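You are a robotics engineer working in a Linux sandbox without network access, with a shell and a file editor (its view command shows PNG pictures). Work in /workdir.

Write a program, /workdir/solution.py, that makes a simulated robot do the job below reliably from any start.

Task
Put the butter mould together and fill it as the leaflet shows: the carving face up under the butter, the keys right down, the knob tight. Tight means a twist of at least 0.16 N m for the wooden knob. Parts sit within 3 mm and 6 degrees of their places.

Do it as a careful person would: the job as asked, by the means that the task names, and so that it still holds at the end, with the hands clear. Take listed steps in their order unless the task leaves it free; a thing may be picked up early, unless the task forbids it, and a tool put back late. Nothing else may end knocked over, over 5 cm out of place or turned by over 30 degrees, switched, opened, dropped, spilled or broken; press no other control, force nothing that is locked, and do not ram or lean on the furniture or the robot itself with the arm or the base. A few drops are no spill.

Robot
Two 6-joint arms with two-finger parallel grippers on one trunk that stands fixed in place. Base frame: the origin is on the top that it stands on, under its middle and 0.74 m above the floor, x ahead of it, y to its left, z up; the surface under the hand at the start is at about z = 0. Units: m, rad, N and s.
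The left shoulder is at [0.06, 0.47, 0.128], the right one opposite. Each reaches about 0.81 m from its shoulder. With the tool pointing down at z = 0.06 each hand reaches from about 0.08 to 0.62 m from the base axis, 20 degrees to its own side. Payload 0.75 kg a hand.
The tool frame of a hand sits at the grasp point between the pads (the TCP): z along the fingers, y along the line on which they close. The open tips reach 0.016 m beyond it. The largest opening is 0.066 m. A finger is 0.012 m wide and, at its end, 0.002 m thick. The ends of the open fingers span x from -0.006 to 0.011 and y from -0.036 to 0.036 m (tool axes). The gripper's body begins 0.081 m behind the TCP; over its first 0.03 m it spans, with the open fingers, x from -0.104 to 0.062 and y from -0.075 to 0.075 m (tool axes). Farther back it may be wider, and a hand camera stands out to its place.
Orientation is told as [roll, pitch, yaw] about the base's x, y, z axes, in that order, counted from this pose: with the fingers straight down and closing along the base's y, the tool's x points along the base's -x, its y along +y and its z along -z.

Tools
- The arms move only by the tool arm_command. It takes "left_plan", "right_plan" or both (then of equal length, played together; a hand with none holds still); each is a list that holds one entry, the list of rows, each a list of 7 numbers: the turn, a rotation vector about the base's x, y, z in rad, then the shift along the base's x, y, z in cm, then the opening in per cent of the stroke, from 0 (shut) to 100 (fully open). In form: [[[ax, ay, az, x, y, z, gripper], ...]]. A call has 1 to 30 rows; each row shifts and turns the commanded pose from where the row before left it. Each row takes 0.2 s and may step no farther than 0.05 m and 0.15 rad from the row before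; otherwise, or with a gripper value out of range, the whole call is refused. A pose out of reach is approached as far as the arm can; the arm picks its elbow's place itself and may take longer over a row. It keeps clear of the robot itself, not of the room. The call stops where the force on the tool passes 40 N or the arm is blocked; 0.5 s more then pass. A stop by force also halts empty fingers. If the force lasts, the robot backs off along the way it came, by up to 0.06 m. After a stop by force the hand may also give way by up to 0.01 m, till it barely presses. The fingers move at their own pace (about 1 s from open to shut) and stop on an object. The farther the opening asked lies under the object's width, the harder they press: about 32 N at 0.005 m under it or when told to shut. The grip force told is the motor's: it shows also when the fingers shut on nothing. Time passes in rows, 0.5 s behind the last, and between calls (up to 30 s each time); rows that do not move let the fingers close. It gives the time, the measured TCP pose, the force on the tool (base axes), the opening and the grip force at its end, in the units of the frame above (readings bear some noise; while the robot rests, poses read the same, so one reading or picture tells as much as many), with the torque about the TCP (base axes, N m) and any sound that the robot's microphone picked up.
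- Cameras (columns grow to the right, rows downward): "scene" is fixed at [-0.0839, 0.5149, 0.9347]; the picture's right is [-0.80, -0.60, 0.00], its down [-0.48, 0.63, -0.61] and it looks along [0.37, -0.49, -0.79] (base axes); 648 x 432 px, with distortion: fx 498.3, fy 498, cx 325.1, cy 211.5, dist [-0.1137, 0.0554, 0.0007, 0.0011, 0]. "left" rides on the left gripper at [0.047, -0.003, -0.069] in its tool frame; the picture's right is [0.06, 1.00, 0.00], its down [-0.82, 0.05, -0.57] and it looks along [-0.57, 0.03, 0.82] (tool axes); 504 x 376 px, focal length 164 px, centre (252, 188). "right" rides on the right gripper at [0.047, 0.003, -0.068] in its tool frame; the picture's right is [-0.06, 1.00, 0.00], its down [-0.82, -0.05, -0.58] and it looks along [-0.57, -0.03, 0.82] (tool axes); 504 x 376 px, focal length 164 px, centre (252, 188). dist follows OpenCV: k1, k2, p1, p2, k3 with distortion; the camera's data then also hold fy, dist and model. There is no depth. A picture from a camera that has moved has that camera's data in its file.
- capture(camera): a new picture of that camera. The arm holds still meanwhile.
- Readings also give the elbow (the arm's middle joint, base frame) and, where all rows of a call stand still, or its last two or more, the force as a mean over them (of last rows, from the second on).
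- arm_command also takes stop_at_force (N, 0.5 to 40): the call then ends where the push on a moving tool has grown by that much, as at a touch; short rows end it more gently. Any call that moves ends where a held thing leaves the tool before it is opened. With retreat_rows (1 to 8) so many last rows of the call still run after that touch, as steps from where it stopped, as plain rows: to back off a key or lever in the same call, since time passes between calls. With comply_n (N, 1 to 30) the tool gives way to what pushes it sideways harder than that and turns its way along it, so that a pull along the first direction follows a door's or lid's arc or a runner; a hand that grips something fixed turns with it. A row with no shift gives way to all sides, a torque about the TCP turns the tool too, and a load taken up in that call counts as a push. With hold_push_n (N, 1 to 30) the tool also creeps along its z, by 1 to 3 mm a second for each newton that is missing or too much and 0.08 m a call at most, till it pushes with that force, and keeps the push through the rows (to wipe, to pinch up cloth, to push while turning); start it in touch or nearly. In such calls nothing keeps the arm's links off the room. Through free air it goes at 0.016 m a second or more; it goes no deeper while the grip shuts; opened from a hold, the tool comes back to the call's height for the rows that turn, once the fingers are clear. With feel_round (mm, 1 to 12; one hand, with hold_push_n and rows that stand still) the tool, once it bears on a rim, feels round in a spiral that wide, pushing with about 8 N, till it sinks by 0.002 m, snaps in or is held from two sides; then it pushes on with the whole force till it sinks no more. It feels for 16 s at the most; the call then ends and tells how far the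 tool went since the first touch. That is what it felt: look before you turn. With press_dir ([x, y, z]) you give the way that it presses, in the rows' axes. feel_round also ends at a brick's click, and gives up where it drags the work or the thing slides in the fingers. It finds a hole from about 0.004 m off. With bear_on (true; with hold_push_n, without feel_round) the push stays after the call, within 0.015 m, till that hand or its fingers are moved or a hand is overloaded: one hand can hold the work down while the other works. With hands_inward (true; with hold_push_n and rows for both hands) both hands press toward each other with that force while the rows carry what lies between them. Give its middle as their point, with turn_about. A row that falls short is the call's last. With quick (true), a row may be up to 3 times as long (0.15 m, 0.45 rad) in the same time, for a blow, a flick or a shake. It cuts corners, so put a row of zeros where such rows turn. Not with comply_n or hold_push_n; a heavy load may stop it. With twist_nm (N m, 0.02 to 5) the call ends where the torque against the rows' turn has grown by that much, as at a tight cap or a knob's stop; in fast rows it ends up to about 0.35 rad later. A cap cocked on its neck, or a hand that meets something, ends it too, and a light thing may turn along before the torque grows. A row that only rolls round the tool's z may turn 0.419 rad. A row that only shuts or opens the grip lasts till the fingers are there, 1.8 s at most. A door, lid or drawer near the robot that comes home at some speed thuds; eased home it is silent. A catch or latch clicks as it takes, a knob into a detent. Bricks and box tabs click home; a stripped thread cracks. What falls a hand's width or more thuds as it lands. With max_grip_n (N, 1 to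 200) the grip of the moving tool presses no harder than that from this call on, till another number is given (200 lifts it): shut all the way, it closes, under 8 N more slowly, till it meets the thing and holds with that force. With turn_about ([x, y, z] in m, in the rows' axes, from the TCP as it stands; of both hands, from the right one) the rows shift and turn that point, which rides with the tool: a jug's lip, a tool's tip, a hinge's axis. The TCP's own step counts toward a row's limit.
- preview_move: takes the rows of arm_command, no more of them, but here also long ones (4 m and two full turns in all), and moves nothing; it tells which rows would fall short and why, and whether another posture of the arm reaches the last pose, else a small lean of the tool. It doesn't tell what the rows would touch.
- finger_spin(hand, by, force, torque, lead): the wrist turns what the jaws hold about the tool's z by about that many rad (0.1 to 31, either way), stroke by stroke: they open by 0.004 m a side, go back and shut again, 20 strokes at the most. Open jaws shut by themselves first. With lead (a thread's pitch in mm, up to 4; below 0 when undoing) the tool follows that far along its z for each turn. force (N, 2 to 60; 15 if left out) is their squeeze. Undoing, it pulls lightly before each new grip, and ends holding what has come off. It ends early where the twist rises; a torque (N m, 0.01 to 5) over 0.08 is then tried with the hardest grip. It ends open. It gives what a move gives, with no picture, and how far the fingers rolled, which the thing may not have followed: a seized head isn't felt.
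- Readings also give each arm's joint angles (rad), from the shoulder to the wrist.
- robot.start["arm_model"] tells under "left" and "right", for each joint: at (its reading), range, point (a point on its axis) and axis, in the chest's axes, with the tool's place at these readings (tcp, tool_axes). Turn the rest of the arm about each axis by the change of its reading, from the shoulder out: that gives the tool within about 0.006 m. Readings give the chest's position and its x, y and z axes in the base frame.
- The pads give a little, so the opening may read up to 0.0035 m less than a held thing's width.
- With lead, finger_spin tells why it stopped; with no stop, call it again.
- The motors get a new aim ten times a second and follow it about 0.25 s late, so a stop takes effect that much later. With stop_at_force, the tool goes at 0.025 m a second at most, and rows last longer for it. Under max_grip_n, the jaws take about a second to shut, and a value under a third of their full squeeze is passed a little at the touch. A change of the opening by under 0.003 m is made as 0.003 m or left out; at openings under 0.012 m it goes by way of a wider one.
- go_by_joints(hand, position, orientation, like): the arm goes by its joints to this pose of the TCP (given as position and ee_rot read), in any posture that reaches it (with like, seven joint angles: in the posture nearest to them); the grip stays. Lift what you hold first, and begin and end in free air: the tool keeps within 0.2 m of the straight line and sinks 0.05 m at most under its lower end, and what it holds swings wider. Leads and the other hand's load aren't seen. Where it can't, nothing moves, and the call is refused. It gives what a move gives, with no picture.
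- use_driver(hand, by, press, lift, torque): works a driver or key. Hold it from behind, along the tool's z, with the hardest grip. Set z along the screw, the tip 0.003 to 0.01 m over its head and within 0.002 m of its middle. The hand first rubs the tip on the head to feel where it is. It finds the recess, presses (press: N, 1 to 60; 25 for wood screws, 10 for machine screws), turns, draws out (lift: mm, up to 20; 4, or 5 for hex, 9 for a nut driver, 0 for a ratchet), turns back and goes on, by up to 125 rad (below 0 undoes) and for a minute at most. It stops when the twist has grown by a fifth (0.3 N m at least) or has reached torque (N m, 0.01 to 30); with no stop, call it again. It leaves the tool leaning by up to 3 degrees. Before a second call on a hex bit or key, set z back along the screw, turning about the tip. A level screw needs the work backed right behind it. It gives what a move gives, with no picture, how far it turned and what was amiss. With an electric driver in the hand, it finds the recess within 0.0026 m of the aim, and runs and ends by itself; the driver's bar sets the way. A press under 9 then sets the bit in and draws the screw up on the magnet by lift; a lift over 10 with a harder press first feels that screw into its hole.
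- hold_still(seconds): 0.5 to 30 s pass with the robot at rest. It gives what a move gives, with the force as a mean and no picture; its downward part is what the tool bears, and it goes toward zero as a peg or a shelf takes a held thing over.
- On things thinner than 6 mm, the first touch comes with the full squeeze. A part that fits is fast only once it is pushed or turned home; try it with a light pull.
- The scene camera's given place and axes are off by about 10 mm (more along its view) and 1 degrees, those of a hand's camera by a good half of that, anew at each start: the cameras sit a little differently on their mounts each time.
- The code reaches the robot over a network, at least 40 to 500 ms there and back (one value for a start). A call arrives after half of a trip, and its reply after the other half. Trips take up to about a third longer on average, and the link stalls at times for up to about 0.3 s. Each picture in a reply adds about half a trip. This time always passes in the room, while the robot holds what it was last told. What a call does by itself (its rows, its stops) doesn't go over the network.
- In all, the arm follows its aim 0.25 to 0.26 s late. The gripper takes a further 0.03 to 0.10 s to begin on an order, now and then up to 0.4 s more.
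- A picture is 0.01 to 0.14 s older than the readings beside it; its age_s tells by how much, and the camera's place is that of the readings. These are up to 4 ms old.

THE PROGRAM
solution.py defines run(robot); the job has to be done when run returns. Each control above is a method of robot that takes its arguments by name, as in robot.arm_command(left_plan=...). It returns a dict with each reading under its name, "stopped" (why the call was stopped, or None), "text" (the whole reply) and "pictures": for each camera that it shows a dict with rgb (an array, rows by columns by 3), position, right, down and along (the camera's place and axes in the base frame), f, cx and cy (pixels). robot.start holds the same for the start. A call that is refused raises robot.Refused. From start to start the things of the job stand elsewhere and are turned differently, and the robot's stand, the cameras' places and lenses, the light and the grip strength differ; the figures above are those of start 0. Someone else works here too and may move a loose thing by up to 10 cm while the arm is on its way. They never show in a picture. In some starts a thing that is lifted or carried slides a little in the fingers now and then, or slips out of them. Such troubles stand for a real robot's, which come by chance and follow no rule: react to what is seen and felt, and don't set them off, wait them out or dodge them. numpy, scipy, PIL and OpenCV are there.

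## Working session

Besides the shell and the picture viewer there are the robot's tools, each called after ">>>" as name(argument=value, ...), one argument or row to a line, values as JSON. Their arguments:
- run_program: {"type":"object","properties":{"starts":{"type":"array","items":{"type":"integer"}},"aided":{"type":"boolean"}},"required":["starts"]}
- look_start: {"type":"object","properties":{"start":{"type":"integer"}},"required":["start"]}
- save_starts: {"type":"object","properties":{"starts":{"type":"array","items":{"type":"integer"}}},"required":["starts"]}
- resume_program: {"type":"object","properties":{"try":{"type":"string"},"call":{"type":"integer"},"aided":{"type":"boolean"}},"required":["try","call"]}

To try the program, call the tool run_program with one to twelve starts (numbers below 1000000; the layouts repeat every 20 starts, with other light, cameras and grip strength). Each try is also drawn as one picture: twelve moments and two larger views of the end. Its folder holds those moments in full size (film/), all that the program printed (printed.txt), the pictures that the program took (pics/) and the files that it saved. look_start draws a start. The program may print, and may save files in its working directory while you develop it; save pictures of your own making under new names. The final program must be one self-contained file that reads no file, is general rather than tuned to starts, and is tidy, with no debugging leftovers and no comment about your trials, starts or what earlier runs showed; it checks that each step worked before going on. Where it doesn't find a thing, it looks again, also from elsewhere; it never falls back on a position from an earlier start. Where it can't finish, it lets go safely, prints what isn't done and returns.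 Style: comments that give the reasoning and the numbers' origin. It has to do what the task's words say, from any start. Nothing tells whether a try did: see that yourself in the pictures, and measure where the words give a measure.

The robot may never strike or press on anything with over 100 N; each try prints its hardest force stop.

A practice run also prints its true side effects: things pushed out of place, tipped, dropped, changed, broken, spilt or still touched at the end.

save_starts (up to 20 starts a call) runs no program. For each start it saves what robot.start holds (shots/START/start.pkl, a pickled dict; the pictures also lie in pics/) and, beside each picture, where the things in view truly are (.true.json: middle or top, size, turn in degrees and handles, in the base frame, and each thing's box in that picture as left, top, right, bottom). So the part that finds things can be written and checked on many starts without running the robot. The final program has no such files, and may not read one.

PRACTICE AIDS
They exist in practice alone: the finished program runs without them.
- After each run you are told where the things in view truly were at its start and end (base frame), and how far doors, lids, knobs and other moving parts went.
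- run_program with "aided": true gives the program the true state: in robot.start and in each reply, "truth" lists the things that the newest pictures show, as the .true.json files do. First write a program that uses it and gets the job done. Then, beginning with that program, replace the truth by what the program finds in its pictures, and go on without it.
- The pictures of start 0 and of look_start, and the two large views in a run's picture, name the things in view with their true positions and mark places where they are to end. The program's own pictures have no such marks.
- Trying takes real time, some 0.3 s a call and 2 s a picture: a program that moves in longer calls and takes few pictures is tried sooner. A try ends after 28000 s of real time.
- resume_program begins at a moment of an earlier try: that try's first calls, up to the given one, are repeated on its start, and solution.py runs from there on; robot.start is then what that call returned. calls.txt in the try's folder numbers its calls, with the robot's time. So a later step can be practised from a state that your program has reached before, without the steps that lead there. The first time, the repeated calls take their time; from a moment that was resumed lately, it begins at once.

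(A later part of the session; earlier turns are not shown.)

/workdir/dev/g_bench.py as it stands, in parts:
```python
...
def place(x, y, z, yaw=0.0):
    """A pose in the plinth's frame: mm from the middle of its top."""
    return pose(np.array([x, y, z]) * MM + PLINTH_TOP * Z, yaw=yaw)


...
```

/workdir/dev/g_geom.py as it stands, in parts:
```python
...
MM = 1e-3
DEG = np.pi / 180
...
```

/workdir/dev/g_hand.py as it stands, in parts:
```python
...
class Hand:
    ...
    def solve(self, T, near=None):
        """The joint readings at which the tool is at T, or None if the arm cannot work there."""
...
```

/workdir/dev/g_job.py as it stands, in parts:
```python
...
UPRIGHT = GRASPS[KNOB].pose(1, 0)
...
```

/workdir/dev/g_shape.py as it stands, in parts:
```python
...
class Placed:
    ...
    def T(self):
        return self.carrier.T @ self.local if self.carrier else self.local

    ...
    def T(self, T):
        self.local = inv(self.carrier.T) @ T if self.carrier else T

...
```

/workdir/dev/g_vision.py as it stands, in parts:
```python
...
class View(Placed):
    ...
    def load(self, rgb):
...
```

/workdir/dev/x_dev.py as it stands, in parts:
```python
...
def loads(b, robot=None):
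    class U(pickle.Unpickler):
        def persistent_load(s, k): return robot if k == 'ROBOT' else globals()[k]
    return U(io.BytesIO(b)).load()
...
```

```bash
cd /workdir && cat dev/g_geom.py dev/g_shape.py dev/g_vision.py; cat dev/pr.py dev/ed.py
```

```text
import contextlib
import copy
import itertools

import cv2
import numpy as np
from scipy.linalg import block_diag
from scipy.spatial import ConvexHull
from scipy.spatial.transform import Rotation

MM = 1e-3
DEG = np.pi / 180
X, Y, Z = np.eye(3)
DOWN = np.diag([-1.0, 1.0, -1.0])  # the tool's axes when its roll, pitch and yaw read zero


# ---------------------------------------------------------------- poses (4 x 4 matrices)

def rot(vector):
    return cv2.Rodrigues(np.asarray(vector, float))[0]


def rotvec(R):
    return Rotation.from_matrix(R).as_rotvec()


def pose(p=(0, 0, 0), R=None, yaw=0.0):
    T = np.eye(4)
    T[:3, :3] = rot(Z * yaw) if R is None else R
    T[:3, 3] = p
    return T


def inv(T):
    return pose(-T[:3, :3].T @ T[:3, 3], T[:3, :3].T)


def apply(T, points):
    return np.asarray(points) @ T[:3, :3].T + T[:3, 3]


def nudged(T, step):
    """T shifted by step[:3] and turned about its own origin by step[3:], in the outer axes."""
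    return pose(T[:3, 3] + step[:3], rot(step[3:]) @ T[:3, :3])


def shifted(T, d):
    return pose(T[:3, 3] + d, T[:3, :3])


def gap(A, B):
    """The step for which nudged(B, step) is A."""
    return np.r_[A[:3, 3] - B[:3, 3], rotvec(A[:3, :3] @ B[:3, :3].T)]


def yaw_of(T):
    return np.arctan2(T[1, 0], T[0, 0])


def wrap(angle, period=2 * np.pi):
    return (angle + period / 2) % period - period / 2


def first(items):
    return items[0]


def unit(v):
    return v / np.linalg.norm(v, axis=-1, keepdims=True)


def norm(v):
    return float(np.linalg.norm(v))


def spread(shift, turn, axes=np.eye(3), pivot=np.zeros(3)):
    """A pose's covariance from standard deviations in mm and degrees: one number, or one for each axis.

    The turns are about a point that lies at pivot from the pose's origin.
    """
    modes = np.kron(np.eye(2), axes)
    modes[:3, 3:] = np.cross(pivot, axes.T).T
    return modes * np.r_[np.ones(3) * shift * MM, np.ones(3) * turn * DEG] ** 2 @ modes.T


class Chain:
    """One arm's kinematics, from the model that the robot gives."""
    USED = [0, 1, 3, 4, 5, 6]  # the third of the seven listed joints has no travel

    def __init__(self, start, side):
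        model = start["arm_model"][side]
        chest = np.array([0, 0, start["chest position"][2]])
        self.at = np.array(model["at"])[self.USED]
        self.range = np.array(model["range"])[self.USED]
        self.point = np.array(model["point"])[self.USED] + chest
        self.axis = unit(np.array(model["axis"])[self.USED])
        axes = Rotation.from_matrix(np.array(model["tool_axes"]).T).as_matrix()
        self.tool = pose(model["tcp"] + chest, axes)

    def forward(self, q):
        """The tool's pose and its Jacobian (rows: shift, then turn)."""
        T, axes, points = np.eye(4), [], []
        for a, c, angle in zip(self.axis, self.point, q - self.at):
            axes.append(T[:3, :3] @ a)
            points.append(apply(T, c))
            R = rot(a * angle)
            T = T @ pose(c - R @ c, R)
        T = T @ self.tool
        return T, np.c_[np.cross(axes, T[:3, 3] - points), axes].T

    def inverse(self, T, q):
        """The joint angles near q that put the tool at T, or None."""
        for _ in range(25):
            now, J = self.forward(q)
            miss = gap(T, now)
            if norm(miss[:3]) < 1e-5 and norm(miss[3:]) < 1e-4:
                return q
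            step = np.linalg.solve(J.T @ J + 1e-5 * np.eye(6), J.T @ miss)
            q = q + step * min(1.0, 0.35 / np.abs(step).max())
        return None


# ---------------------------------------------------------------- shapes

def box(x, y, z):
    """The corners of a box, in mm; a single number stands for that much to either side."""
    spans = [(-s, s) if np.isscalar(s) else s for s in (x, y, z)]
    return np.array([[a, b, c] for a in spans[0] for b in spans[1] for c in spans[2]], float)


def slab(outline, half):
    """An outline of (x, z) points, drawn out along y."""
    return np.array([[x, y, z] for x, z in outline for y in (-half, half)], float)


def turned(profile, sides=24):
    """A turned piece from (radius, z) points."""
    angles = np.arange(sides) * 2 * np.pi / sides
    return np.array([[r * np.cos(a), r * np.sin(a), z] for r, z in profile for a in angles])


def rounded(x, y, radius, levels):
    """A plate with round corners; levels are (inset, z) pairs."""
    angles = np.linspace(0, np.pi / 2, 5)
    return np.array([[sx * (x - radius + (radius - inset) * np.cos(a)),
                      sy * (y - radius + (radius - inset) * np.sin(a)), z]
                     for inset, z in levels for sx in (-1, 1) for sy in (-1, 1) for a in angles])


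def rectangle(x, y, z):
    c = box(x, y, (z, z))[[0, 2, 6, 4]]
    return [(c[i], c[(i + 1) % 4]) for i in range(4)]


def oval(x, y, z, long, wide, angle):
    """The sides of a level ellipse with these half axes; the long one is turned from x by angle (degrees)."""
    t = np.arange(17) * np.pi / 8
    c = apply(pose((x, y, z), yaw=angle * DEG), np.c_[long * np.cos(t), wide * np.sin(t), 0 * t])
    return list(zip(c, c[1:]))


class Solid:
    """A convex piece: the points x with normal . x + offset <= 0 for all its faces."""

    def __init__(self, corners):
        self.hull = ConvexHull(corners)
        planes = np.unique(self.hull.equations.round(7), axis=0)
        self.normal, self.offset = planes[:, :3], planes[:, 3]
        self.centre = corners.mean(0)
        self.radius = np.linalg.norm(corners - self.centre, axis=1).max()

    def depth(self, points):
        """How far inside the points lie (below zero: at least that far outside)."""
        return -(points @ self.normal.T + self.offset).max(1)

    def edges(self):
        h = self.hull
        for i, neighbours in enumerate(h.neighbors):
            for k, j in enumerate(neighbours):
                if j > i and h.equations[i, :3] @ h.equations[j, :3] < 0.99999:
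                    a, b = h.points[np.delete(h.simplices[i], k)]
                    yield a, b, h.equations[i, :3], h.equations[j, :3]

    def hides(self, eye, points):
        """Which lines of sight pass through the piece, shrunk a little so that it spares its own edges."""
        ray = points - eye
        along = np.clip(ray @ (self.centre - eye) / (ray * ray).sum(1), 0, 1)
        near = np.linalg.norm(eye + along[:, None] * ray - self.centre, axis=1) < self.radius
        if near.any():
            slope = ray[near] @ self.normal.T + 1e-12
            cut = -(self.normal @ eye + self.offset + 0.1 * MM) / slope
            enter = np.where(slope < 0, cut, 0).max(1)
            leave = np.where(slope > 0, cut, 1).min(1)
            near[near] = np.maximum(enter, 0) < np.minimum(leave, 1)
        return near


class Shape:
    """A rigid thing made of convex pieces (mm), with a point on each mm of its edges.

    marks are edges that lie in an upward face: the rim of a shallow slot, a carving, a sheet of paper.
    """

    def __init__(self, *pieces, marks=()):
        self.solids = [Solid(p * MM) for p in pieces]
        self.corners = np.vstack(pieces) * MM
        self.centre = (self.corners.min(0) + self.corners.max(0)) / 2
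        self.radius = np.linalg.norm(self.corners - self.centre, axis=1).max()
        runs = [self._run(a * MM, b * MM, Z, Z, 1.0) for a, b in marks]
        for solid in self.solids:
            others = [s for s in self.solids if s is not solid]
            for a, b, n1, n2 in solid.edges():
                # Where faces meet at under 40 degrees, the edge shows only as an outline.
                run = self._run(a, b, n1, n2, float(n1 @ n2 < np.cos(40 * DEG)))
                # An edge is gone where another piece lies against one of its faces.
                free = np.ones(len(run), bool)
                for face, other_face in ((n1, n2), (n2, n1)):
                    probe = run[:, :3] + 0.05 * MM * (face - unit(other_face - face * (n1 @ n2)))
                    for other in others:
                        free &= other.depth(probe) < 0
                runs.append(run[free])
        table = np.vstack(runs)
        self.points, self.steps, self.n1, self.n2 = (table[:, i:i + 3] for i in (0, 3, 6, 9))
        self.crease = table[:, 12] > 0
        self.probes = np.vstack([self.points[::3], [s.centre for s in self.solids]])  # for collision tests

    @staticmethod
    def _run(a, b, n1, n2, crease):
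        count = max(1, round(norm(b - a) / MM))
        points = a + np.outer((np.arange(count) + 0.5) / count, b - a)
        return np.c_[points, np.tile(np.r_[(b - a) / count, n1, n2, crease], (count, 1))]

    def depth(self, points):
        return np.max([s.depth(points) for s in self.solids], axis=0)

    def hides(self, eye, points):
        hidden = np.zeros(len(points), bool)
        for solid in self.solids:
            hidden |= solid.hides(eye, points)
        return hidden


class Placed:
    """Something with a pose T in the base frame. If it rides on a carrier, it moves with that."""
    carrier = None

    @property
    def T(self):
        return self.carrier.T @ self.local if self.carrier else self.local

    @T.setter
    def T(self, T):
        self.local = inv(self.carrier.T) @ T if self.carrier else T

    def ride(self, carrier):
        self.carrier, self.T = carrier, self.T


class Body(Placed):
    def __init__(self, shape, T, name=""):
        self.shape, self.T, self.name = shape, T, name
        self.seat = None  # its place in the plinth's frame, once it has been put there
        self.score = 0.0  # its support in the newest picture
        self.grounded = False  # whether a hand keeps it pressed onto the plinth
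        self.fresh = False  # whether a hand has lifted it since it was last seen
        self.failures = 0  # how many steps have failed while a hand held it

    @property
    def corners(self):
        return apply(self.T, self.shape.corners)

    def hides(self, eye, points):
        back = inv(self.T)
        return self.shape.hides(apply(back, eye), apply(back, points))

    def depth(self, points):
        return self.shape.depth(apply(inv(self.T), points))


def clearance(a, b):
    """About how far apart two bodies are; below zero, how deep they run into each other."""
    apart = norm(apply(a.T, a.shape.centre) - apply(b.T, b.shape.centre)) - a.shape.radius - b.shape.radius
    if apart > 0.03:
        return apart
    return -max(p.depth(apply(q.T, q.shape.probes)).max() for p, q in ((a, b), (b, a)))


# ---------------------------------------------------------------- fitting shapes to pictures

class View(Placed):
    """A hand camera's picture; T is the camera's pose (right, down, along), which fits refine."""

    def __init__(self, picture):
        self.f, self.centre = picture["f"], np.array([picture["cx"], picture["cy"]]) - 0.5
        axes = np.array([picture["right"], picture["down"], picture["along"]]).T
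        self.T = self.told = pose(picture["position"], Rotation.from_matrix(axes).as_matrix())
        self.load(np.asarray(picture["rgb"]))

    def load(self, rgb):
        self.rgb, self.size = rgb, np.array(rgb.shape[1::-1])
        self.blind = np.zeros(rgb.shape[:2], bool)  # where the fingers are
        # Wood on wood differs more in hue than in brightness, so the hue counts extra.
        mix = np.array([[1 / 3, 1 / 3, 1 / 3], [0.9, -0.9, 0], [0.45, 0.45, -0.9]], np.float32)
        colour = cv2.GaussianBlur(rgb.astype(np.float32) @ mix.T, (0, 0), 0.7)
        self.gx = cv2.Scharr(colour, cv2.CV_32F, 1, 0) / 32
        self.gy = cv2.Scharr(colour, cv2.CV_32F, 0, 1) / 32

    def project(self, points):
        local = (points - self.T[:3, 3]) @ self.T[:3, :3]
        depth = np.maximum(local[..., 2:], 1e-4)
        return self.f * local[..., :2] / depth + self.centre, local[..., 2]

    def rays(self, uv):
        return np.c_[(uv - self.centre) / self.f, np.ones(len(uv))] @ self.T[:3, :3].T

    def shows(self, uv, depth):
        inside = (uv > 3) & (uv < self.size - 4)
        inside = inside[..., 0] & inside[..., 1] & (depth > 0.015)
        pixel = np.where(inside[..., None], uv + 0.5, 0).astype(int)
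        return inside & ~self.blind[pixel[..., 1], pixel[..., 0]]

    def covered(self, bodies):
        """Which pixels look at one of these bodies, which are close to the camera."""
        v, u = np.mgrid[1:self.size[1]:3, 1:self.size[0]:3]
        eye, rays = self.T[:3, 3], self.rays(np.c_[u.ravel(), v.ravel()])
        hidden = np.any([body.hides(eye, eye + 0.3 * rays) for body in bodies], axis=0)
        hidden = cv2.resize(hidden.reshape(u.shape).astype(np.float32), tuple(self.size)) > 0.3
        return cv2.dilate(hidden.astype(np.uint8), np.ones((3, 3))) > 0

    def contrast(self, uv):
        """A function that tells, for the normals (nx, ny) of edges at these pixels, how clearly they show.

        That is the colour's slope across the edge, less a part of its slope along it.
        """
        where = uv.astype(np.float32)
        gx, gy = (cv2.remap(g, where, None, cv2.INTER_LINEAR) for g in (self.gx, self.gy))
        xx, xy, yy = (np.einsum("...c,...c", a, b) for a, b in ((gx, gx), (gx, gy), (gy, gy)))
        return lambda nx, ny: np.sqrt(np.maximum((xx - yy) * (nx * nx - ny * ny) + 4 * xy * nx * ny, 0)
                                      / (nx * nx + ny * ny + 1e-12))


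class Edges:
    """The edge points of a body that a view shows, about `spacing` pixels apart."""

    def __init__(self, view, body, others=(), spacing=2.5):
        self.view, self.body = view, body
        s, T, eye = body.shape, body.T, view.T[:3, 3]
        to_eye = apply(inv(T), eye) - s.points
        front1, front2 = (s.n1 * to_eye).sum(1) > 0, (s.n2 * to_eye).sum(1) > 0
        index = np.flatnonzero((front1 != front2) | (front1 & s.crease))
        uv, depth = view.project(apply(T, s.points[index]))
        step = view.project(apply(T, s.points[index] + s.steps[index]))[0] - uv
        shown = view.shows(uv, depth)
        length = np.cumsum(np.linalg.norm(step, axis=1) * shown)
        keep = np.flatnonzero(shown & (np.diff(np.floor(length / spacing), prepend=0) > 0))
        for other in (body, *others):
            if len(keep):
                keep = keep[~other.hides(eye, apply(T, s.points[index[keep]]))]
        self.index, self.uv = index[keep], uv[keep]
        self.local = s.points[self.index]
        self.normal = unit(step[keep] @ np.array([[0.0, 1], [-1, 0]]))
        self.outline = (front1 != front2)[self.index]

    def __len__(self):
        return len(self.index)

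    def search(self, reach):
        """Notes up to four places across each edge point where the picture has an edge."""
        offsets = np.arange(-reach - 1, reach + 1.1, 0.5)
        uv = self.uv[:, None] + offsets[:, None] * self.normal[:, None]
        c = self.view.contrast(uv)(self.normal[:, :1], self.normal[:, 1:])
        before, peak, after = c[:, :-2], c[:, 1:-1], c[:, 2:]
        is_peak = (peak > before) & (peak >= after) & self.view.shows(uv[:, 1:-1], np.ones(peak.shape))
        place = offsets[1:-1] + 0.25 * (after - before) / np.maximum(2 * peak - before - after, 1e-6)
        # Grain and noise give slopes of 1 to 2 grey levels a pixel, true edges 4 and more.
        weight = is_peak * peak ** 2 / (peak ** 2 + 4.0 ** 2) * (1 + peak / 20)
        best = np.argsort(-weight, axis=1)[:, :4]
        self.found, self.weight = (np.take_along_axis(a, best, 1) for a in (place, weight))

    def misses(self, sigma):
        """For each point: how far (px) the picture's edge lies off, and how surely it is that edge."""
        world = apply(self.body.T, self.local)
        uv, depth = self.view.project(world)
        off = self.found - ((uv - self.uv) * self.normal).sum(1)[:, None]
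        share = self.weight * np.exp(-0.5 * (off / sigma) ** 2)
        total = share.sum(1) + 1e-9
        # How the point moves along its normal as it is shifted in the base frame.
        lean = -((uv - self.view.centre) * self.normal).sum(1)
        slope = np.c_[self.view.f * self.normal, lean] / depth[:, None] @ self.view.T[:3, :3].T
        return (share * off).sum(1) / total, total / (total + 0.2), slope, world


def evidence(views, bodies, hiding=()):
    """The bodies' edge points in view, and for each how surely the picture has an edge within about a pixel."""
    points, sure = [np.zeros((0, 3))], [np.zeros(0)]
    for view in views:
        for body in bodies:
            edges = Edges(view, body, [o for o in (*bodies, *hiding) if o is not body])
            if len(edges):
                edges.search(2)
                points.append(apply(body.T, edges.local))
                sure.append(edges.misses(0.8)[1])
    return np.vstack(points), np.concatenate(sure)


def matches(views, bodies, hiding=()):
    return evidence(views, bodies, hiding)[1]


def support(views, bodies, hiding=(), few=10):
    """The share of edge points that match. A few prove nothing, so as many misses are added."""
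    sure = matches(views, bodies, hiding)
    return float(sure.sum() / (len(sure) + few))


def fit(views, bodies, free, reach=6, hiding=(), guess=None):
    """Moves the free views and bodies till the bodies' edges lie on those of the pictures.

    free maps each to the covariance of its present pose. reach is how far off (px) the edges may
    lie. guess may map some to another pose to set out from. Returns the new covariances.
    """
    slot = {item: slice(6 * i, 6 * i + 6) for i, item in enumerate(free)}
    start = {item: copy.copy(item) for item in free}
    prior = block_diag(*map(np.linalg.inv, free.values()))
    for item, T in (guess or {}).items():
        item.T = T
    for reach in np.geomspace(max(reach, 2), 2, int(np.log2(max(reach, 2)) + 0.5)):
        seen = [Edges(v, b, [o for o in (*bodies, *hiding) if o is not b], max(2.5, reach / 2))
                for v in views for b in bodies if v in free or b in free or b.carrier in free]
        seen = [e for e in seen if len(e)]
        for e in seen:
            e.search(reach)
        for sigma in np.geomspace(reach / 2, max(0.5, reach / 5), 4).repeat(2):
            H = prior.copy()
            g = prior @ np.concatenate([gap(start[item].T, item.T) for item in free])
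            for e in seen:
                off, sure, slope, world = e.misses(sigma)
                J = np.zeros((len(e), len(prior)))
                for item, sign in ((e.body, 1), (e.body.carrier, 1), (e.view, -1)):
                    if item in slot:
                        J[:, slot[item]] = sign * np.c_[slope, np.cross(world - item.T[:3, 3], slope)]
                # Neighbouring points share their errors, so each counts as twice as noisy.
                weighted = J.T * (sure / (2 * sigma) ** 2)
                H += weighted @ J
                g += weighted @ off
            step = np.linalg.solve(H, g)
            for item in free:
                item.T = nudged(item.T, step[slot[item]])
    covariance = np.linalg.inv(H)
    return {item: covariance[slot[item], slot[item]] for item in free}


def best_fit(item, doubt, views, bodies, reach, hiding=(), guesses=(), judge=support):
    """Fits one view or body from its present pose and from each guess. Returns its score and covariance."""
    start, tries = item.T, []
    for T in (start, *guesses):
        item.T = start
        after = fit(views, bodies, {item: doubt}, reach, hiding, {item: T})[item]
        tries.append((judge(views, bodies, hiding), item.T, after))
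    score, item.T, after = max(tries, key=first)
    return score, after


def scatter(T, doubt, count):
    """Poses round T that are as widely spread as this covariance says."""
    return [nudged(T, step) for step in np.random.default_rng(0).multivariate_normal(np.zeros(6), doubt, count)]


def likely_poses(shape, views, centre, radius, rest, yaws, count, known=()):
    """The best poses of a shape within radius of centre, by how its level rims match edges.

    They differ from the pose rest by a level shift and a yaw. The pictures are laid onto the level of
    each rim, where only things of that height line up in all. The places of known bodies are left out.
    """
    cell, turns = 2 * MM, 12
    points, steps = apply(rest, shape.points), shape.steps @ rest[:3, :3].T
    is_rim = (np.abs(shape.n1 @ rest[2, :3]) > 0.6) != (np.abs(shape.n2 @ rest[2, :3]) > 0.6)
    is_mark = (shape.n1 == shape.n2).all(1)
    rim = np.flatnonzero((is_rim | is_mark) & (np.abs(steps[:, 2]) < 1e-6))
    rim = rim[::max(1, len(rim) // 150)]
    margin = int(np.linalg.norm(points[:, :2], axis=1).max() / cell) + 2
    inner = int(radius / cell)
    axis = np.arange(-inner - margin, inner + margin + 1) * cell
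    evidence = {}
    for level in np.unique(points[rim, 2].round(4)):
        ground = np.dstack(np.broadcast_arrays(centre[0] + axis[:, None], centre[1] + axis, level))
        total, weight = np.full((turns, *ground.shape[:2]), 0.1, np.float32), 1.0
        for view in views:
            uv, depth = view.project(ground)
            shown = cv2.erode(view.shows(uv, depth).astype(np.uint8), np.ones((5, 5)))
            along_x, along_y = ((view.project(ground + d * MM)[0] - uv).astype(np.float32) for d in (X, Y))
            weight, contrast = weight + shown, view.contrast(uv)
            for k, angle in enumerate(np.arange(turns) * np.pi / turns):
                way = float(np.cos(angle)) * along_x + float(np.sin(angle)) * along_y
                c = contrast(way[..., 1], -way[..., 0])
                total[k] += cv2.dilate(c ** 2 / (c ** 2 + 6.0 ** 2), np.ones((3, 3))) * shown
        # Clutter has edges of all directions, so those that stand out from the others count most.
        evidence[level] = ((total - 0.5 * total.mean(0)) / weight).astype(np.float32)
    scores = np.zeros((len(yaws), 2 * inner + 1, 2 * inner + 1), np.float32)
    for score, yaw in zip(scores, yaws):
        for point, step in zip(apply(pose(yaw=yaw), points[rim]), steps[rim]):
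            k = round((np.arctan2(step[1], step[0]) + yaw) * turns / np.pi) % turns
            i, j = margin + np.round(point[:2] / cell).astype(int)
            score += evidence[point[2].round(4)][k, i:i + len(score), j:j + len(score)]
    places = ground[margin:-margin, margin:-margin] * [1, 1, 0]
    for body in known:
        depth = body.depth(places.reshape(-1, 3) + Z * (points[:, 2].min() + 16 * MM))
        scores[:, depth.reshape(scores.shape[1:]) > -5 * MM] = -np.inf
    poses = []
    for _ in range(count):
        k, i, j = np.unravel_index(scores.argmax(), scores.shape)
        poses.append(pose(places[i, j], yaw=yaws[k]) @ rest)
        scores[:, max(i - 5, 0):i + 6, max(j - 5, 0):j + 6] = -np.inf
    return poses
exec(open('/workdir/dev/holdset.py').read())
P2=Shape(box(27, 49, (0, 12)), turned([(11, 12), (11, 32)]), turned([(3.6, 32), (3.6, 43.3)], 12),marks=oval(0,0,12,11.2,11.2,0)+oval(0,0,32,3.7,3.7,0))
BOSS=Shape(turned([(11, 12), (11, 32)]), turned([(3.6, 32), (3.6, 43.3)], 12),marks=oval(0,0,12,11.2,11.2,0)+oval(0,0,32,3.7,3.7,0))
ims=[];A=[]
for r in sorted(glob.glob('/workdir/runs/037*')+glob.glob('/workdir/runs/036*')):
    E=loads(open(r+'/views.pkl','rb').read());o=[];n=0
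    for i,e in enumerate(E):
        k=[j for j,b in enumerate(e['bodies']) if b[0] is PRESSER and e['seats'][j] is not None]
        if not k: continue
        v=mkview(e);v.blind=np.unpackbits(e['blind']).reshape(v.blind.shape)>0
        pl=[b for b in v.bodies if b.shape is PLINTH][0];B=v.bodies[k[0]];cam=(inv(pl.T)@v.T)[:3,3]/MM
        if norm(cam[:2])>90: continue
        if e['load'] is not None and cam[2]<235: break
        T={t['name']:t for t in e['truth']}
        if 'presser plate' not in T or 'mould plinth' not in T: continue
        tr=rot(Z*-(T['mould plinth']['yaw']+90)*DEG)@(np.array(T['presser plate']['centre'])-T['mould plinth']['centre'])/MM
        oth=[b for b in v.bodies if b is not B];row=[(inv(pl.T)@B.T)[:2,3]/MM]
        for S in (P2,BOSS):
            b=Body(S,pl.T@place(0,0,50));fit([v],[b],{b:spread([1,1,0.3],0.1)},3,oth);row.append((inv(pl.T)@b.T)[:2,3]/MM)
        o.append(f"{i}{'k' if e['load'] is not None else ''} "+' '.join(f'{a:.1f},{b:.1f}' for a,b in row));A.append(np.r_[(np.array(row)-tr[:2]).ravel(),e['load'] is not None])
        if n==1 and len(ims)<12:
            u=v.project(apply(b.T,[0,0,.03]))[0].astype(int);ims.append(overlay(v,[b],5,(u[0]-30,u[1]-30,u[0]+30,u[1]+30),sp=2))
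        n+=1
    if o: print(r[-9:],f'true {tr[0]:.0f},{tr[1]:.0f} |',' | '.join(o[:4]))
A=np.array(A)
for m in (0,1): print(A[A[:,6]==m].mean(0),A[A[:,6]==m].std(0))
grid(ims,cols=6)
def sub(name,old,new):
    p=f'/workdir/dev/{name}.py';s=open(p).read()
    assert s.count(old)==1,(name,s.count(old),old[:70]);open(p,'w').write(s.replace(old,new))
def between(name,a,b,new):
    p=f'/workdir/dev/{name}.py';s=open(p).read()
    assert s.count(a)==1,(name,s.count(a),a);i=s.index(a);j=s.index(b,i+len(a)) if b else len(s)
    open(p,'w').write(s[:i]+new+s[j:])
```

```bash
cd /workdir && cat dev/lib.py | head -80; cat dev/holdset.py | head -40; cat dev/x_dev.py; ls shots | head -50
```

```text
import pickle,sys,os
for _f in ('g_geom','g_shape','g_models','g_vision','g_hand','g_bench','g_job'):
  if os.path.exists(f'/workdir/dev/{_f}.py'):
    exec(compile(open(f'/workdir/dev/{_f}.py').read(),_f,'exec'))
from PIL import Image,ImageDraw
np.set_printoptions(linewidth=200,suppress=True,precision=2)
def truth_bodies(things):
    out=[]
    M={'mould plinth':PLINTH,'end board':END_BOARD,'side board':SIDE_BOARD,'walnut key':KEY,'carved block':BLOCK,'butter block':BUTTER,'presser plate':PRESSER,'wooden knob':KNOB,'mould board':MOULD_TRAY,'butter board':BUTTER_TRAY}
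    for t in things:
        if t['name'] in M:
            c=t['centre'];out.append(Body(M[t['name']],pose([c[0],c[1],t['foot_top_z'][0]],yaw=(t['yaw']+90)*DEG),t['name']))
    return out
def start_truth(s):
    import json
    return json.load(open(f'/workdir/shots/{s%20}/pics/000_scene.true.json'))['things']
def overlay(view,bodies,scale=2,crop=None,gamma=0.8,sp=2.5,blind=False):
    a=(255*(view.rgb/255.)**gamma).astype(np.uint8)
    if blind: a=np.where(view.blind[...,None],a//2+np.array([60,0,0],np.uint8),a)
    x0,y0,x1,y1=crop or (0,0,*view.size)
    im=Image.fromarray(a).crop((x0,y0,x1,y1)).resize((int((x1-x0)*scale),int((y1-y0)*scale)),Image.BICUBIC);d=ImageDraw.Draw(im)
    for b in bodies:
        e=Edges(view,b,[o for o in bodies if o is not b],sp)
        for (u,v) in (e.uv+0.5-[x0,y0])*scale: d.rectangle([u-0.5,v-0.5,u+0.5,v+0.5],fill=(0,255,255))
    return np.array(im)
def grid(ims,out='/workdir/pics/a.png',cols=2,labels=None):
    H=max(i.shape[0] for i in ims);W=max(i.shape[1] for i in ims)
    im=Image.new('RGB',(W*cols,H*((len(ims)+cols-1)//cols)))
    for i,a in enumerate(ims):
        p=Image.fromarray(a)
        if labels is not None: ImageDraw.Draw(p).text((4,4),str(labels[i]),fill=(255,255,0))
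        im.paste(p,((i%cols)*W,(i//cols)*H))
    im.save(out)
def dark_mask(v):
    g=cv2.GaussianBlur(v.rgb,(0,0),1.5).astype(int)
    m=((g.max(2)<75)&(g[...,0]-g[...,2]<12))|(g.max(2)<35)
    m=cv2.morphologyEx(m.astype(np.uint8),cv2.MORPH_OPEN,np.ones((7,7)))
    n,l=cv2.connectedComponents(m);keep=set(l[:,0])|set(l[:,-1])|set(l[-1]);keep.discard(0)
    return cv2.dilate(np.isin(l,list(keep)).astype(np.uint8),np.ones((7,7)))>0
def load_cams(runs=('007_start1','007_start15','007_start18')):
    out=[]
    for r in runs:
        P=pickle.load(open(f'/workdir/runs/{r}/cams.pkl','rb'));B=truth_bodies(start_truth(P['s']));V=[]
        for e in P['views']:
            v=View(e['pic']);v.T=e['T'];v.blind=dark_mask(v);v.hand=e['hand'];v.sharp=not(P['s']==18 and e['hand']=='left');V.append(v)
        out.append((B,V))
    return out
def ortho(items,o,a,b,ra,rb,px=6,top=6,lift=1.5,tick=10):
    """items: (view, body, all bodies); plane o+u*a+v*b in the body's frame (mm); seen from the side of a x b"""
    o,a,b=(np.array(t,float) for t in(o,a,b));n=np.cross(a,b)
    U,W=np.meshgrid(np.arange(ra[0],ra[1],1/px)+.5/px,np.arange(rb[1],rb[0],-1/px)-.5/px)
    L=(o+U[...,None]*a+W[...,None]*b)*MM;c=[]
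    for v,body,B in items:
        cen=apply(body.T,L.mean((0,1)));d=v.T[:3,3]-cen;cs=unit(d)@body.T[:3,:3]@n
        uv,dep=v.project(apply(body.T,L[::20,::20].reshape(-1,3)))
        if cs>0.25 and v.sharp and v.shows(uv,dep).mean()>0.6: c.append((cs**0.8/norm(d),v,body,B))
    c.sort(key=lambda t:-t[0]);acc=0;wt=1e-9
    for s,v,body,B in c[:top]:
        P=apply(body.T,L);uv,dep=v.project(P);im=cv2.remap(v.rgb.astype(np.float32),uv.astype(np.float32),None,cv2.INTER_CUBIC)
        w=v.shows(uv,dep).astype(np.float32);Ps=apply(body.T,L[::4,::4]+n*lift*MM);hid=np.zeros(Ps.shape[:2],bool)
        for ob in B:
            if ob.shape not in (MOULD_TRAY,BUTTER_TRAY) or body is ob: hid|=ob.hides(v.T[:3,3],Ps.reshape(-1,3)).reshape(hid.shape)
        w=w*(1.001-cv2.resize(hid.astype(np.float32),w.shape[::-1]))*s**4
        acc=acc+im*w[...,None];wt=wt+w
    im=np.clip(acc/wt[...,None],0,255);lo,hi=np.percentile(im,[0.5,99.5]);im=(255*np.clip((im-lo)/(hi-lo),0,1)**0.7).astype(np.uint8)
    p=Image.fromarray(im);d=ImageDraw.Draw(p)
    for u in range(int(np.ceil(ra[0]/tick))*tick,int(ra[1]),tick):
        d.text(((u-ra[0])*px+2,0),str(u),fill=(0,255,255))
        for w in range(int(np.ceil(rb[0]/tick))*tick,int(rb[1]),tick):
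            x,y=(u-ra[0])*px,(rb[1]-w)*px;d.line([x-2,y,x+2,y],fill=(0,255,255));d.line([x,y-2,x,y+2],fill=(0,255,255));d.text((0,y-5),str(w),fill=(0,255,255))
    return np.array(p)
class Fake:
    def __init__(s,start): s.start=start
def fake(s): return Fake(pickle.load(open(f'/workdir/shots/{s%20}/start.pkl','rb')))
def survey_data(run):
    P=pickle.load(open(f'/workdir/runs/{run}/log.pkl','rb'));H={s:Hand(Fake(P['start']),s) for s in('left','right')};V={'left':[],'right':[]}
    for e in P['log']:
        T=e['told'];v=View(dict(rgb=e['rgb'],f=e['f'],cx=252,cy=188,position=T[:3,3],right=T[:3,0],down=T[:3,1],along=T[:3,2]));v.q=e['q'];v.width=0.066;v.hand=H[e['side']];V[e['side']].append(v);H[e['side']].lenses=[e['lens']]
    return P,H,V
_src=open('/workdir/dev/x_dev.py').read()
exec(open('/workdir/dev/lib.py').read())
TN={'end board':'end board','side board':'side board','key':'walnut key','carved block':'carved block','butter':'butter block','presser':'presser plate','knob':'wooden knob'}
def mkview(e):
    T=e['told'];v=View(dict(rgb=e['rgb'],f=e['f'],cx=252,cy=188,position=T[:3,3],right=T[:3,0],down=T[:3,1],along=T[:3,2]))
    v.T=e['T'];v.q=e['q'];v.width=e['width'];v.e=e;v.bodies=[Body(*b) for b in e['bodies']];v.score=1;return v
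def holdviews(runs,names=None):
    for r in runs:
        E=loads(open(rundir(r)+'/views.pkl','rb').read());last=None
        for i,e in enumerate(E):
            k=e['load']
            if k is None or e['truth'] is None: last=None;continue
            name=NAMES[e['bodies'][k][0]]
            if names and name not in names: last=None;continue
            v=mkview(e);L=v.bodies[k];v.name=name;v.i=i;v.run=r.split('/')[-1];v.L=L;finger_blind(v)
            v.tool=v.T@inv(e['mount']);L.T=v.tool@e['hold']
            P=[t for t in e['truth'] if t['name']=='mould plinth'];P=P[0] if P else lastP;lastP=P
            plinth=[b for b in v.bodies if b.shape is PLINTH][0];v.plinth=plinth
            v.fix=pose(np.array(P['centre'])-[0,0,.011],yaw=(P['yaw']+90)*DEG if abs(P['yaw']+90)>1.5 else 0)@inv(plinth.T)
            c=apply(v.fix@L.T,L.shape.centre);C=[t for t in e['truth'] if t['name']==TN[name]]
            v.true=min(C,key=lambda t:norm(np.array(t['centre'])-c)) if C else None
            if v.true and norm(np.array(v.true['centre'])-c)>0.03: v.true=None
            seats=e.get('seats')
            v.others=[b for j,b in enumerate(v.bodies) if j!=k and b.shape in NAMES and (seats[j] is not None if seats else norm((b.T-plinth.T)[:2,3])<0.09)]
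            v.first=last!=(k,e['side']);last=(k,e['side']);v.near=norm((L.T-plinth.T)[:2,3])<0.12
            yield v
def err(v,T):
    if v.true is None: return None
    A=v.fix@T;tilt=np.degrees(np.arccos(min(A[2,2],1)))
    return np.r_[(apply(A,v.L.shape.centre)-v.true['centre'])/MM,tilt-v.true['tilt']]
RUNS=sorted(glob.glob('/workdir/runs/029*')+glob.glob('/workdir/runs/030*'))
def report(R,detail=True):
    for name in TN:
        E=[e for e in R if e[0]==name]
        if not E: continue
        A=np.array([e[3] for e in E]);print(name,len(A),'mean',A.mean(0),'sd',A.std(0))
        bad=[e for e in E if abs(e[3][3])>2.2 or norm(e[3][:3]-np.median(A[:,:3],0))>2.8]
        print('   bad',len(bad),*[f'{e[1][2:]}#{e[2]}{e[3].round(1)}' for e in bad[:14]*detail])
# ---- development shim: logs, checkpoints
import pickle, io, os, time, traceback, json
CFG = json.load(open('/workdir/dev/cfg.json')) if os.path.exists('/workdir/dev/cfg.json') else {}
np.set_printoptions(linewidth=200, suppress=True, precision=2)
LOG = dict(views=[], lines=[], calls=0, truth=None, t=0, label='')
def note(*a):
    LOG['lines'].append(f"[{LOG['calls']} {LOG['t']:.0f}s] " + ' '.join(str(x) for x in a))
class Proxy:
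    def __init__(s, robot): s.r = robot; s.start = robot.start; s.Refused = robot.Refused
    def __getattr__(s, name):
        def call(**k):
            try: r = getattr(s.r, name)(**k)
            except s.r.Refused as e: note('REFUSED', name, e); raise
            if LOG['calls'] > CFG.get('calls', 1100): raise Stop
            LOG['calls'] += 1; LOG['t'] = r.get('t', LOG['t']); LOG['reply'] = r
            if r.get('truth') is not None and name == 'capture': _moved(r['truth']); LOG['truth'] = r['truth']
            if r.get('stopped'): note('STOPPED', name, r['stopped'])
            if r.get('sound') or 'ound' in r.get('text', '').replace('round', ''): note('SOUND', r.get('sound'), [l for l in r['text'].split('\n') if 'ound' in l])
            if name not in ('arm_command', 'capture', 'go_by_joints'): note(name, k, r['text'][:700].replace('\n', ' | '))
            return r
        return call
SEEN = []
def _moved(truth):
    new = [t for t in truth if not any(t['name'] == o['name'] and norm(np.array(t['centre']) - o['centre']) < 0.0025 and abs(wrap(t['yaw'] - o['yaw'], 360)) < 3 and abs(t['tilt'] - o['tilt']) < 3 for o in SEEN)]
    if new and LOG['label'] != 'survey' and SEEN: note('   true', *[f"{t['name'].split()[-2]} {t['centre']} {t['yaw']} {t['tilt']};" for t in new])
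    SEEN.extend(new)
def _names(): return {id(v): k for k, v in globals().items() if isinstance(v, (Shape, type)) and k[0] != '_' and (isinstance(v, Shape) or v.__module__ == __name__)}
def dumps(o):
    N = _names(); f = io.BytesIO()
    class P(pickle.Pickler):
        def persistent_id(s, x): return 'ROBOT' if isinstance(x, Proxy) else N.get(id(x))
    P(f).dump(o); return f.getvalue()
def loads(b, robot=None):
    class U(pickle.Unpickler):
        def persistent_load(s, k): return robot if k == 'ROBOT' else globals()[k]
    return U(io.BytesIO(b)).load()
def rel(job, T):
    A = inv(job.plinth.T) @ T; R = A[:3, :3]
    if R[0, 0] < 0: R = R @ rot(Z * np.pi)
    return f'{A[:3, 3] / MM - [0, 0, 22]} {rotvec(R) / DEG}'
def wrap_method(cls, name, after, before=None):
    f = getattr(cls, name)
    def g(s, *a, **k):
        if before: before(s, *a, **k)
        try: r = f(s, *a, **k)
        except Trouble:
            if name in ('watch', 'check_loose'): after(s, None, *a, **k)
            raise
        after(s, r, *a, **k); return r
    setattr(cls, name, g)
def keep(job, hand, view, tag=''):
    B = job.bodies
    e = dict(rgb=view.rgb, T=view.T, told=view.told, q=view.q, f=view.f, blind=np.packbits(view.blind), side=hand.side, width=view.width, call=LOG['calls'], label=LOG['label'] + tag,
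        bodies=[(b.shape, b.T, b.name) for b in B], seats=[b.seat for b in B], load=B.index(hand.load) if hand.load else None, hold=hand.load.local if hand.load else None, mount=hand.mount, lens=hand.lens, truth=LOG['truth'])
    if LOG['views'] and LOG['views'][-1]['rgb'] is view.rgb: LOG['views'][-1] = e
    else: LOG['views'].append(e)
def _look(s, view, hand, *a):
    keep(s, hand, view); LOG['view'] = view
    o = f'look#{len(LOG["views"]) - 1} {view.score:.2f} left {hand.leftover * 1000}'
    if hand.load: o += f'\n      load {hand.load.score:.2f} at {rel(s, hand.load.T)} tips {apply(hand.grasp, TIP) / MM} {rotvec(hand.grasp[:3, :3] @ GRASPS[hand.load.shape].pose(np.sign(hand.load.local[0, 1]) * -1, 0)[:3, :3].T) / DEG}'
    note(o)
def _watch(s, view, hand):
    keep(s, hand, LOG['view']); o = f'\n      mould {s.plinth.score:.2f} at {gap(s.plinth.T, LOG.setdefault("plinth", s.plinth.T))[[0, 1, 5]] / [MM, MM, DEG]}'
    if hand.load: o += f'\n      now {rel(s, hand.load.T)}'
    for b in s.seated():
        if b.shape in (END_BOARD, KNOB, PRESSER) or not hand.load: o += f'\n      {b.name[:2]} {gap(b.local, b.seat) / np.repeat([MM, DEG], 3)}'
    LOG['lines'][-1] += o
def _loose(s, r, hand, body, *a):
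    keep(s, hand, LOG['view']); LOG['lines'].append(f'      {body.name} {body.score:.2f} at {rel(s, body.T)}')
class Stop(Exception): pass
def install():
    global best_fit
    wrap_method(Bench, 'look', _look); wrap_method(Bench, 'watch', _watch); wrap_method(Bench, 'check_loose', _loose)
    wrap_method(Bench, 'glance', lambda s, v, hand, *a: keep(s, hand, v, ' glance'))
    wrap_method(Bench, 'locate', lambda s, r, b, v, *a: note('locate', b.name, r, f'{b.score:.2f} at', rel(s, b.T), len(v)))
    wrap_method(Bench, 'map_table', lambda s, r, v: note('mapped', np.array([b.score for b in s.bodies]), np.array([[w.score for w in v[h]] for h in s.hands]).ravel(), 'leaflet', rel(s, s.leaflet.T)))
    wrap_method(Worker, 'plan', lambda s, r, hand, body, *a, **k: note('plan', hand.side, body.name, f'{r[0]:.2f}', r[1], None if r[2] is None else f'z {r[2][:3, 2]} x {r[2][:3, 0]}'))
    bf = best_fit
    def best_fit(item, doubt, views, bodies, reach, hiding=(), guesses=(), judge=support):
        if getattr(judge, '__name__', '') == 'judge' and len(guesses) < 8: return bf(item, doubt, views, bodies, reach, hiding, guesses, judge)
        T = item.T; b = judge(views, bodies, hiding) if judge is not support else 0
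        r = bf(item, doubt, views, bodies, reach, hiding, guesses, judge)
        if isinstance(item, Body) and guesses: note('wide', NAMES.get(item.shape, item.name), f'{float(b):.2f} to {r[0]:.2f} at', gap(item.T, T) / np.repeat([MM, DEG], 3))
        return r
    def _thread(s, r):
        note('thread', r, (s.held - s.stud)[:3, 3] / MM, [(t['name'].split()[0], t['centre']) for t in LOG['truth'] or [] if t['name'] in ('wooden knob', 'presser plate')])
    wrap_method(Job, 'takes_thread', _thread)
    wrap_method(Bench, 'confirm', lambda s, r, v, b: note('confirmed', b.name, f'{b.score:.2f} at n', len(matches(v, [b], s.others(b)))))
    def _mv(s, r, *T, n='', **k):
        p = s.load.local[:3, 3] if s.load else TIP; T = [t for t in T if np.ndim(t) == 2]
        note(n, s.side[0], 'off', (apply(s.T, p) - apply(T[-1], p)) / MM, gap(s.T, T[-1])[3:] / DEG, f'q2 {s.q[2]:.2f}', f'tw {s.twist:.2f} w {s.width / MM:.1f}')
    for n in ('travel', 'move'): wrap_method(Hand, n, lambda s, r, *T, n=n, **k: _mv(s, r, *T, n=n))
    def _relax(s, r): note('relax', s.side[0], (s.T - LOG['T'])[:3, 3] / MM)
    wrap_method(Hand, 'relax', _relax, lambda s: LOG.update(T=s.T))
    def _bring(s, r, *T, **k): LOG['lines'][-1] = LOG['lines'][-1].split(' move ')[0] + f' bring miss {r} now {rel(s, s.hand.load.T)} trim {s.trim / MM}'
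    wrap_method(Worker, 'bring', _bring)
    wrap_method(Worker, 'enter', lambda s, r, *a, **k: note('entered', s.trim / MM))
    wrap_method(Hand, 'grip', lambda s, r, o, **k: note('grip', f'{o / MM:.0f} -> {s.width / MM:.1f}', LOG['reply'].get(s.side + '_grasp_force')))
    advance = Job.advance
    def _advance(job):
        i = LOG['i']; LOG['i'] += 1; LOG['job'] = job
        LOG['label'] = 'survey' if not job.mapped else 'search' if job.lost else 'review' if not job.reviewed else NAMES[job.due()[0][0]] if job.due() else 'end'
        LOG['checks'][i] = (LOG['calls'], dumps(job)); LOG['steps'].append(f"{i}:{LOG['label'].split()[0]}@{LOG['calls']}")
        if i >= CFG.get('last', 999) or LOG['troubles'] > CFG.get('troubles', 6): raise Stop
        note('=====', i, LOG['label'])
        try: return advance(job)
        except Trouble as t:
            note('TROUBLE', t); LOG['troubles'] += 1; LOG['steps'].append('!'); raise
    Job.advance = _advance
_run = run
def run(robot):
    global Job
    install(); robot = Proxy(robot); LOG.update(i=0, checks={}, steps=[], troubles=0); cls = Job
    try:
        if CFG.get('resume'):
            old = pickle.load(open(f"/workdir/runs/{CFG['resume']}/checks.pkl", 'rb')); LOG['i'] = first = CFG['first']
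            job = loads(old[first][1], robot); LOG['calls'] = old[first][0]
            LOG['checks'] = {k: v for k, v in old.items() if k < first}
            cls.__new__ = lambda c, *a: job; cls.__init__ = lambda s, r: None
        if robot.start.get('truth'): _moved(robot.start['truth'])
        _run(robot)
    except Stop: pass
    except Exception:
        note(traceback.format_exc()); print(traceback.format_exc()[-600:])
    print(' '.join(LOG['steps']), f"t {LOG['t']:.0f} cpu {time.process_time():.0f}")
    open('log.txt', 'w').write('\n'.join(LOG['lines']) + '\n'); open('views.pkl', 'wb').write(dumps(LOG['views'])); pickle.dump(LOG['checks'], open('checks.pkl', 'wb'))
0
1
10
11
12
13
14
15
16
17
18
19
2
3
4
5
6
7
8
9
```

```bash
cd /workdir && export OMP_NUM_THREADS=1 OPENBLAS_NUM_THREADS=1 && sed -n 80,120p dev/lib.py && cat > dev/kb.py <<'E'
exec(open('/workdir/dev/lib.py').read())
for r in sorted(glob.glob('/workdir/runs/03[5-7]*')):
    C=pickle.load(open(r+'/checks.pkl','rb'));j=loads(C[max(C)][1])
    if not j.mapped: continue
    o=[]
    for h in j.hands:
        for z in (28,8):
            Q=[h.solve(j.plinth.T@place(0,0,82+z,y*DEG)@UPRIGHT) for y in (0,90)];o.append(max([q[2] for q in Q if q is not None]+[0]))
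    print(r[-11:],j.plinth.T[:2,3]/MM,np.array(o))
E
python3 dev/kb.py
```

```text
_src=open('/workdir/dev/x_dev.py').read()
exec(_src[_src.index('import pickle'):_src.index('def install')])
import glob
def rundir(run):
    run=str(run)
    return run if os.path.isdir(run) else (glob.glob(f'/workdir/runs/{run}')+glob.glob(f'/workdir/runs/{run}*'))[0]
def load_views(run):
    out=[]
    for e in loads(open(rundir(run)+'/views.pkl','rb').read()):
        T=e['told'];v=View(dict(rgb=e['rgb'],f=e['f'],cx=252,cy=188,position=T[:3,3],right=T[:3,0],down=T[:3,1],along=T[:3,2]))
        v.T=e['T'];v.q=e['q'];v.width=e['width'];v.e=e;v.blind=np.unpackbits(e['blind']).reshape(v.blind.shape)>0
        v.bodies=[Body(*b) for b in e['bodies']];v.score=1;out.append(v)
    return out
def load_job(run,i): return loads(pickle.load(open(rundir(run)+'/checks.pkl','rb'))[i][1])
def finger_blind(v):
    h=Hand.__new__(Hand);h.lens=v.e['mount'];h.errors=np.zeros(15);h.mask(v)
def plot(series,w=640,h=260,title='',xy=False):
    im=Image.new('RGB',(w,h),'white');d=ImageDraw.Draw(im);cols=['red','blue','green','orange','purple','black']
    S=[(np.asarray(s[0],float),np.asarray(s[1],float)) if xy else (np.arange(len(s)),np.asarray(s,float)) for s in series]
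    x0,x1=min(s[0].min() for s in S),max(s[0].max() for s in S);y0,y1=min(s[1].min() for s in S),max(s[1].max() for s in S)
    f=lambda x,y:(35+(x-x0)/(x1-x0+1e-9)*(w-45),h-15-(y-y0)/(y1-y0+1e-9)*(h-30))
    for y in np.linspace(y0,y1,5): d.line([f(x0,y),f(x1,y)],fill=(220,220,220));d.text((0,f(x0,y)[1]-5),f'{y:.1f}',fill='black')
    for x in np.linspace(x0,x1,5): d.text((f(x,y0)[0]-12,h-12),f'{x:.1f}',fill='black')
    for (x,y),c in zip(S,cols*5):
        P=[f(a,b) for a,b in zip(x,y)];d.line(P,fill=c)
        for p in P: d.rectangle([p[0]-1,p[1]-1,p[0]+1,p[1]+1],fill=c)
    d.text((50,0),title,fill='black');return np.array(im)
035_start36 [349.95  64.98] [1.07 1.13 0.   0.  ]
036_start22 [331.6   12.29] [0.65 0.76 0.44 0.6 ]
036_start24 [342.22  16.23] [0.73 0.82 0.   0.32]
036_start26 [350.95   3.12] [0.76 0.84 0.32 0.54]
036_start27 [340.02 -93.91] [0.   0.   1.24 1.3 ]
036_start28 [352.07   8.89] [0.77 0.86 0.   0.37]
036_start29 [332.81 -88.62] [0.   0.   1.2  1.26]
036_start30 [350.88  -5.28] [0.66 0.76 0.28 0.52]
036_start31 [330.55  71.18] [1.17 1.23 0.   0.  ]
036_start34 [338.07 -88.25] [0.   0.   1.24 1.29]
036_start35 [334.45  64.4 ] [1.1  1.16 0.   0.  ]
036_start38 [346.89   8.94] [0.75 0.84 0.   0.35]
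036_start56 [348.9   65.26] [1.09 1.15 0.   0.  ]
037_start23 [336.56  14.25] [0.74 0.83 0.   0.47]
037_start24 [342.91  20.54] [0.77 0.86 0.   0.29]
037_start25 [340.89  21.46] [0.76 0.85 0.43 0.59]
037_start27 [340.32 -92.58] [0.   0.   1.22 1.27]
037_start28 [343.15  12.11] [0.65 0.76 0.   0.52]
037_start30 [348.65  -8.89] [0.6  0.71 0.44 0.6 ]
037_start31 [334.44  71.57] [1.15 1.21 0.   0.  ]
037_start32 [361.38   7.39] [0.86 0.94 0.   0.  ]
037_start33 [344.17   7.68] [0.75 0.84 0.31 0.53]
037_start34 [342.99 -92.49] [0.   0.   1.24 1.3 ]
037_start35 [327.5   70.18] [1.06 1.13 0.   0.  ]
037_start37 [338.66   8.64] [0.69 0.78 0.   0.47]
```

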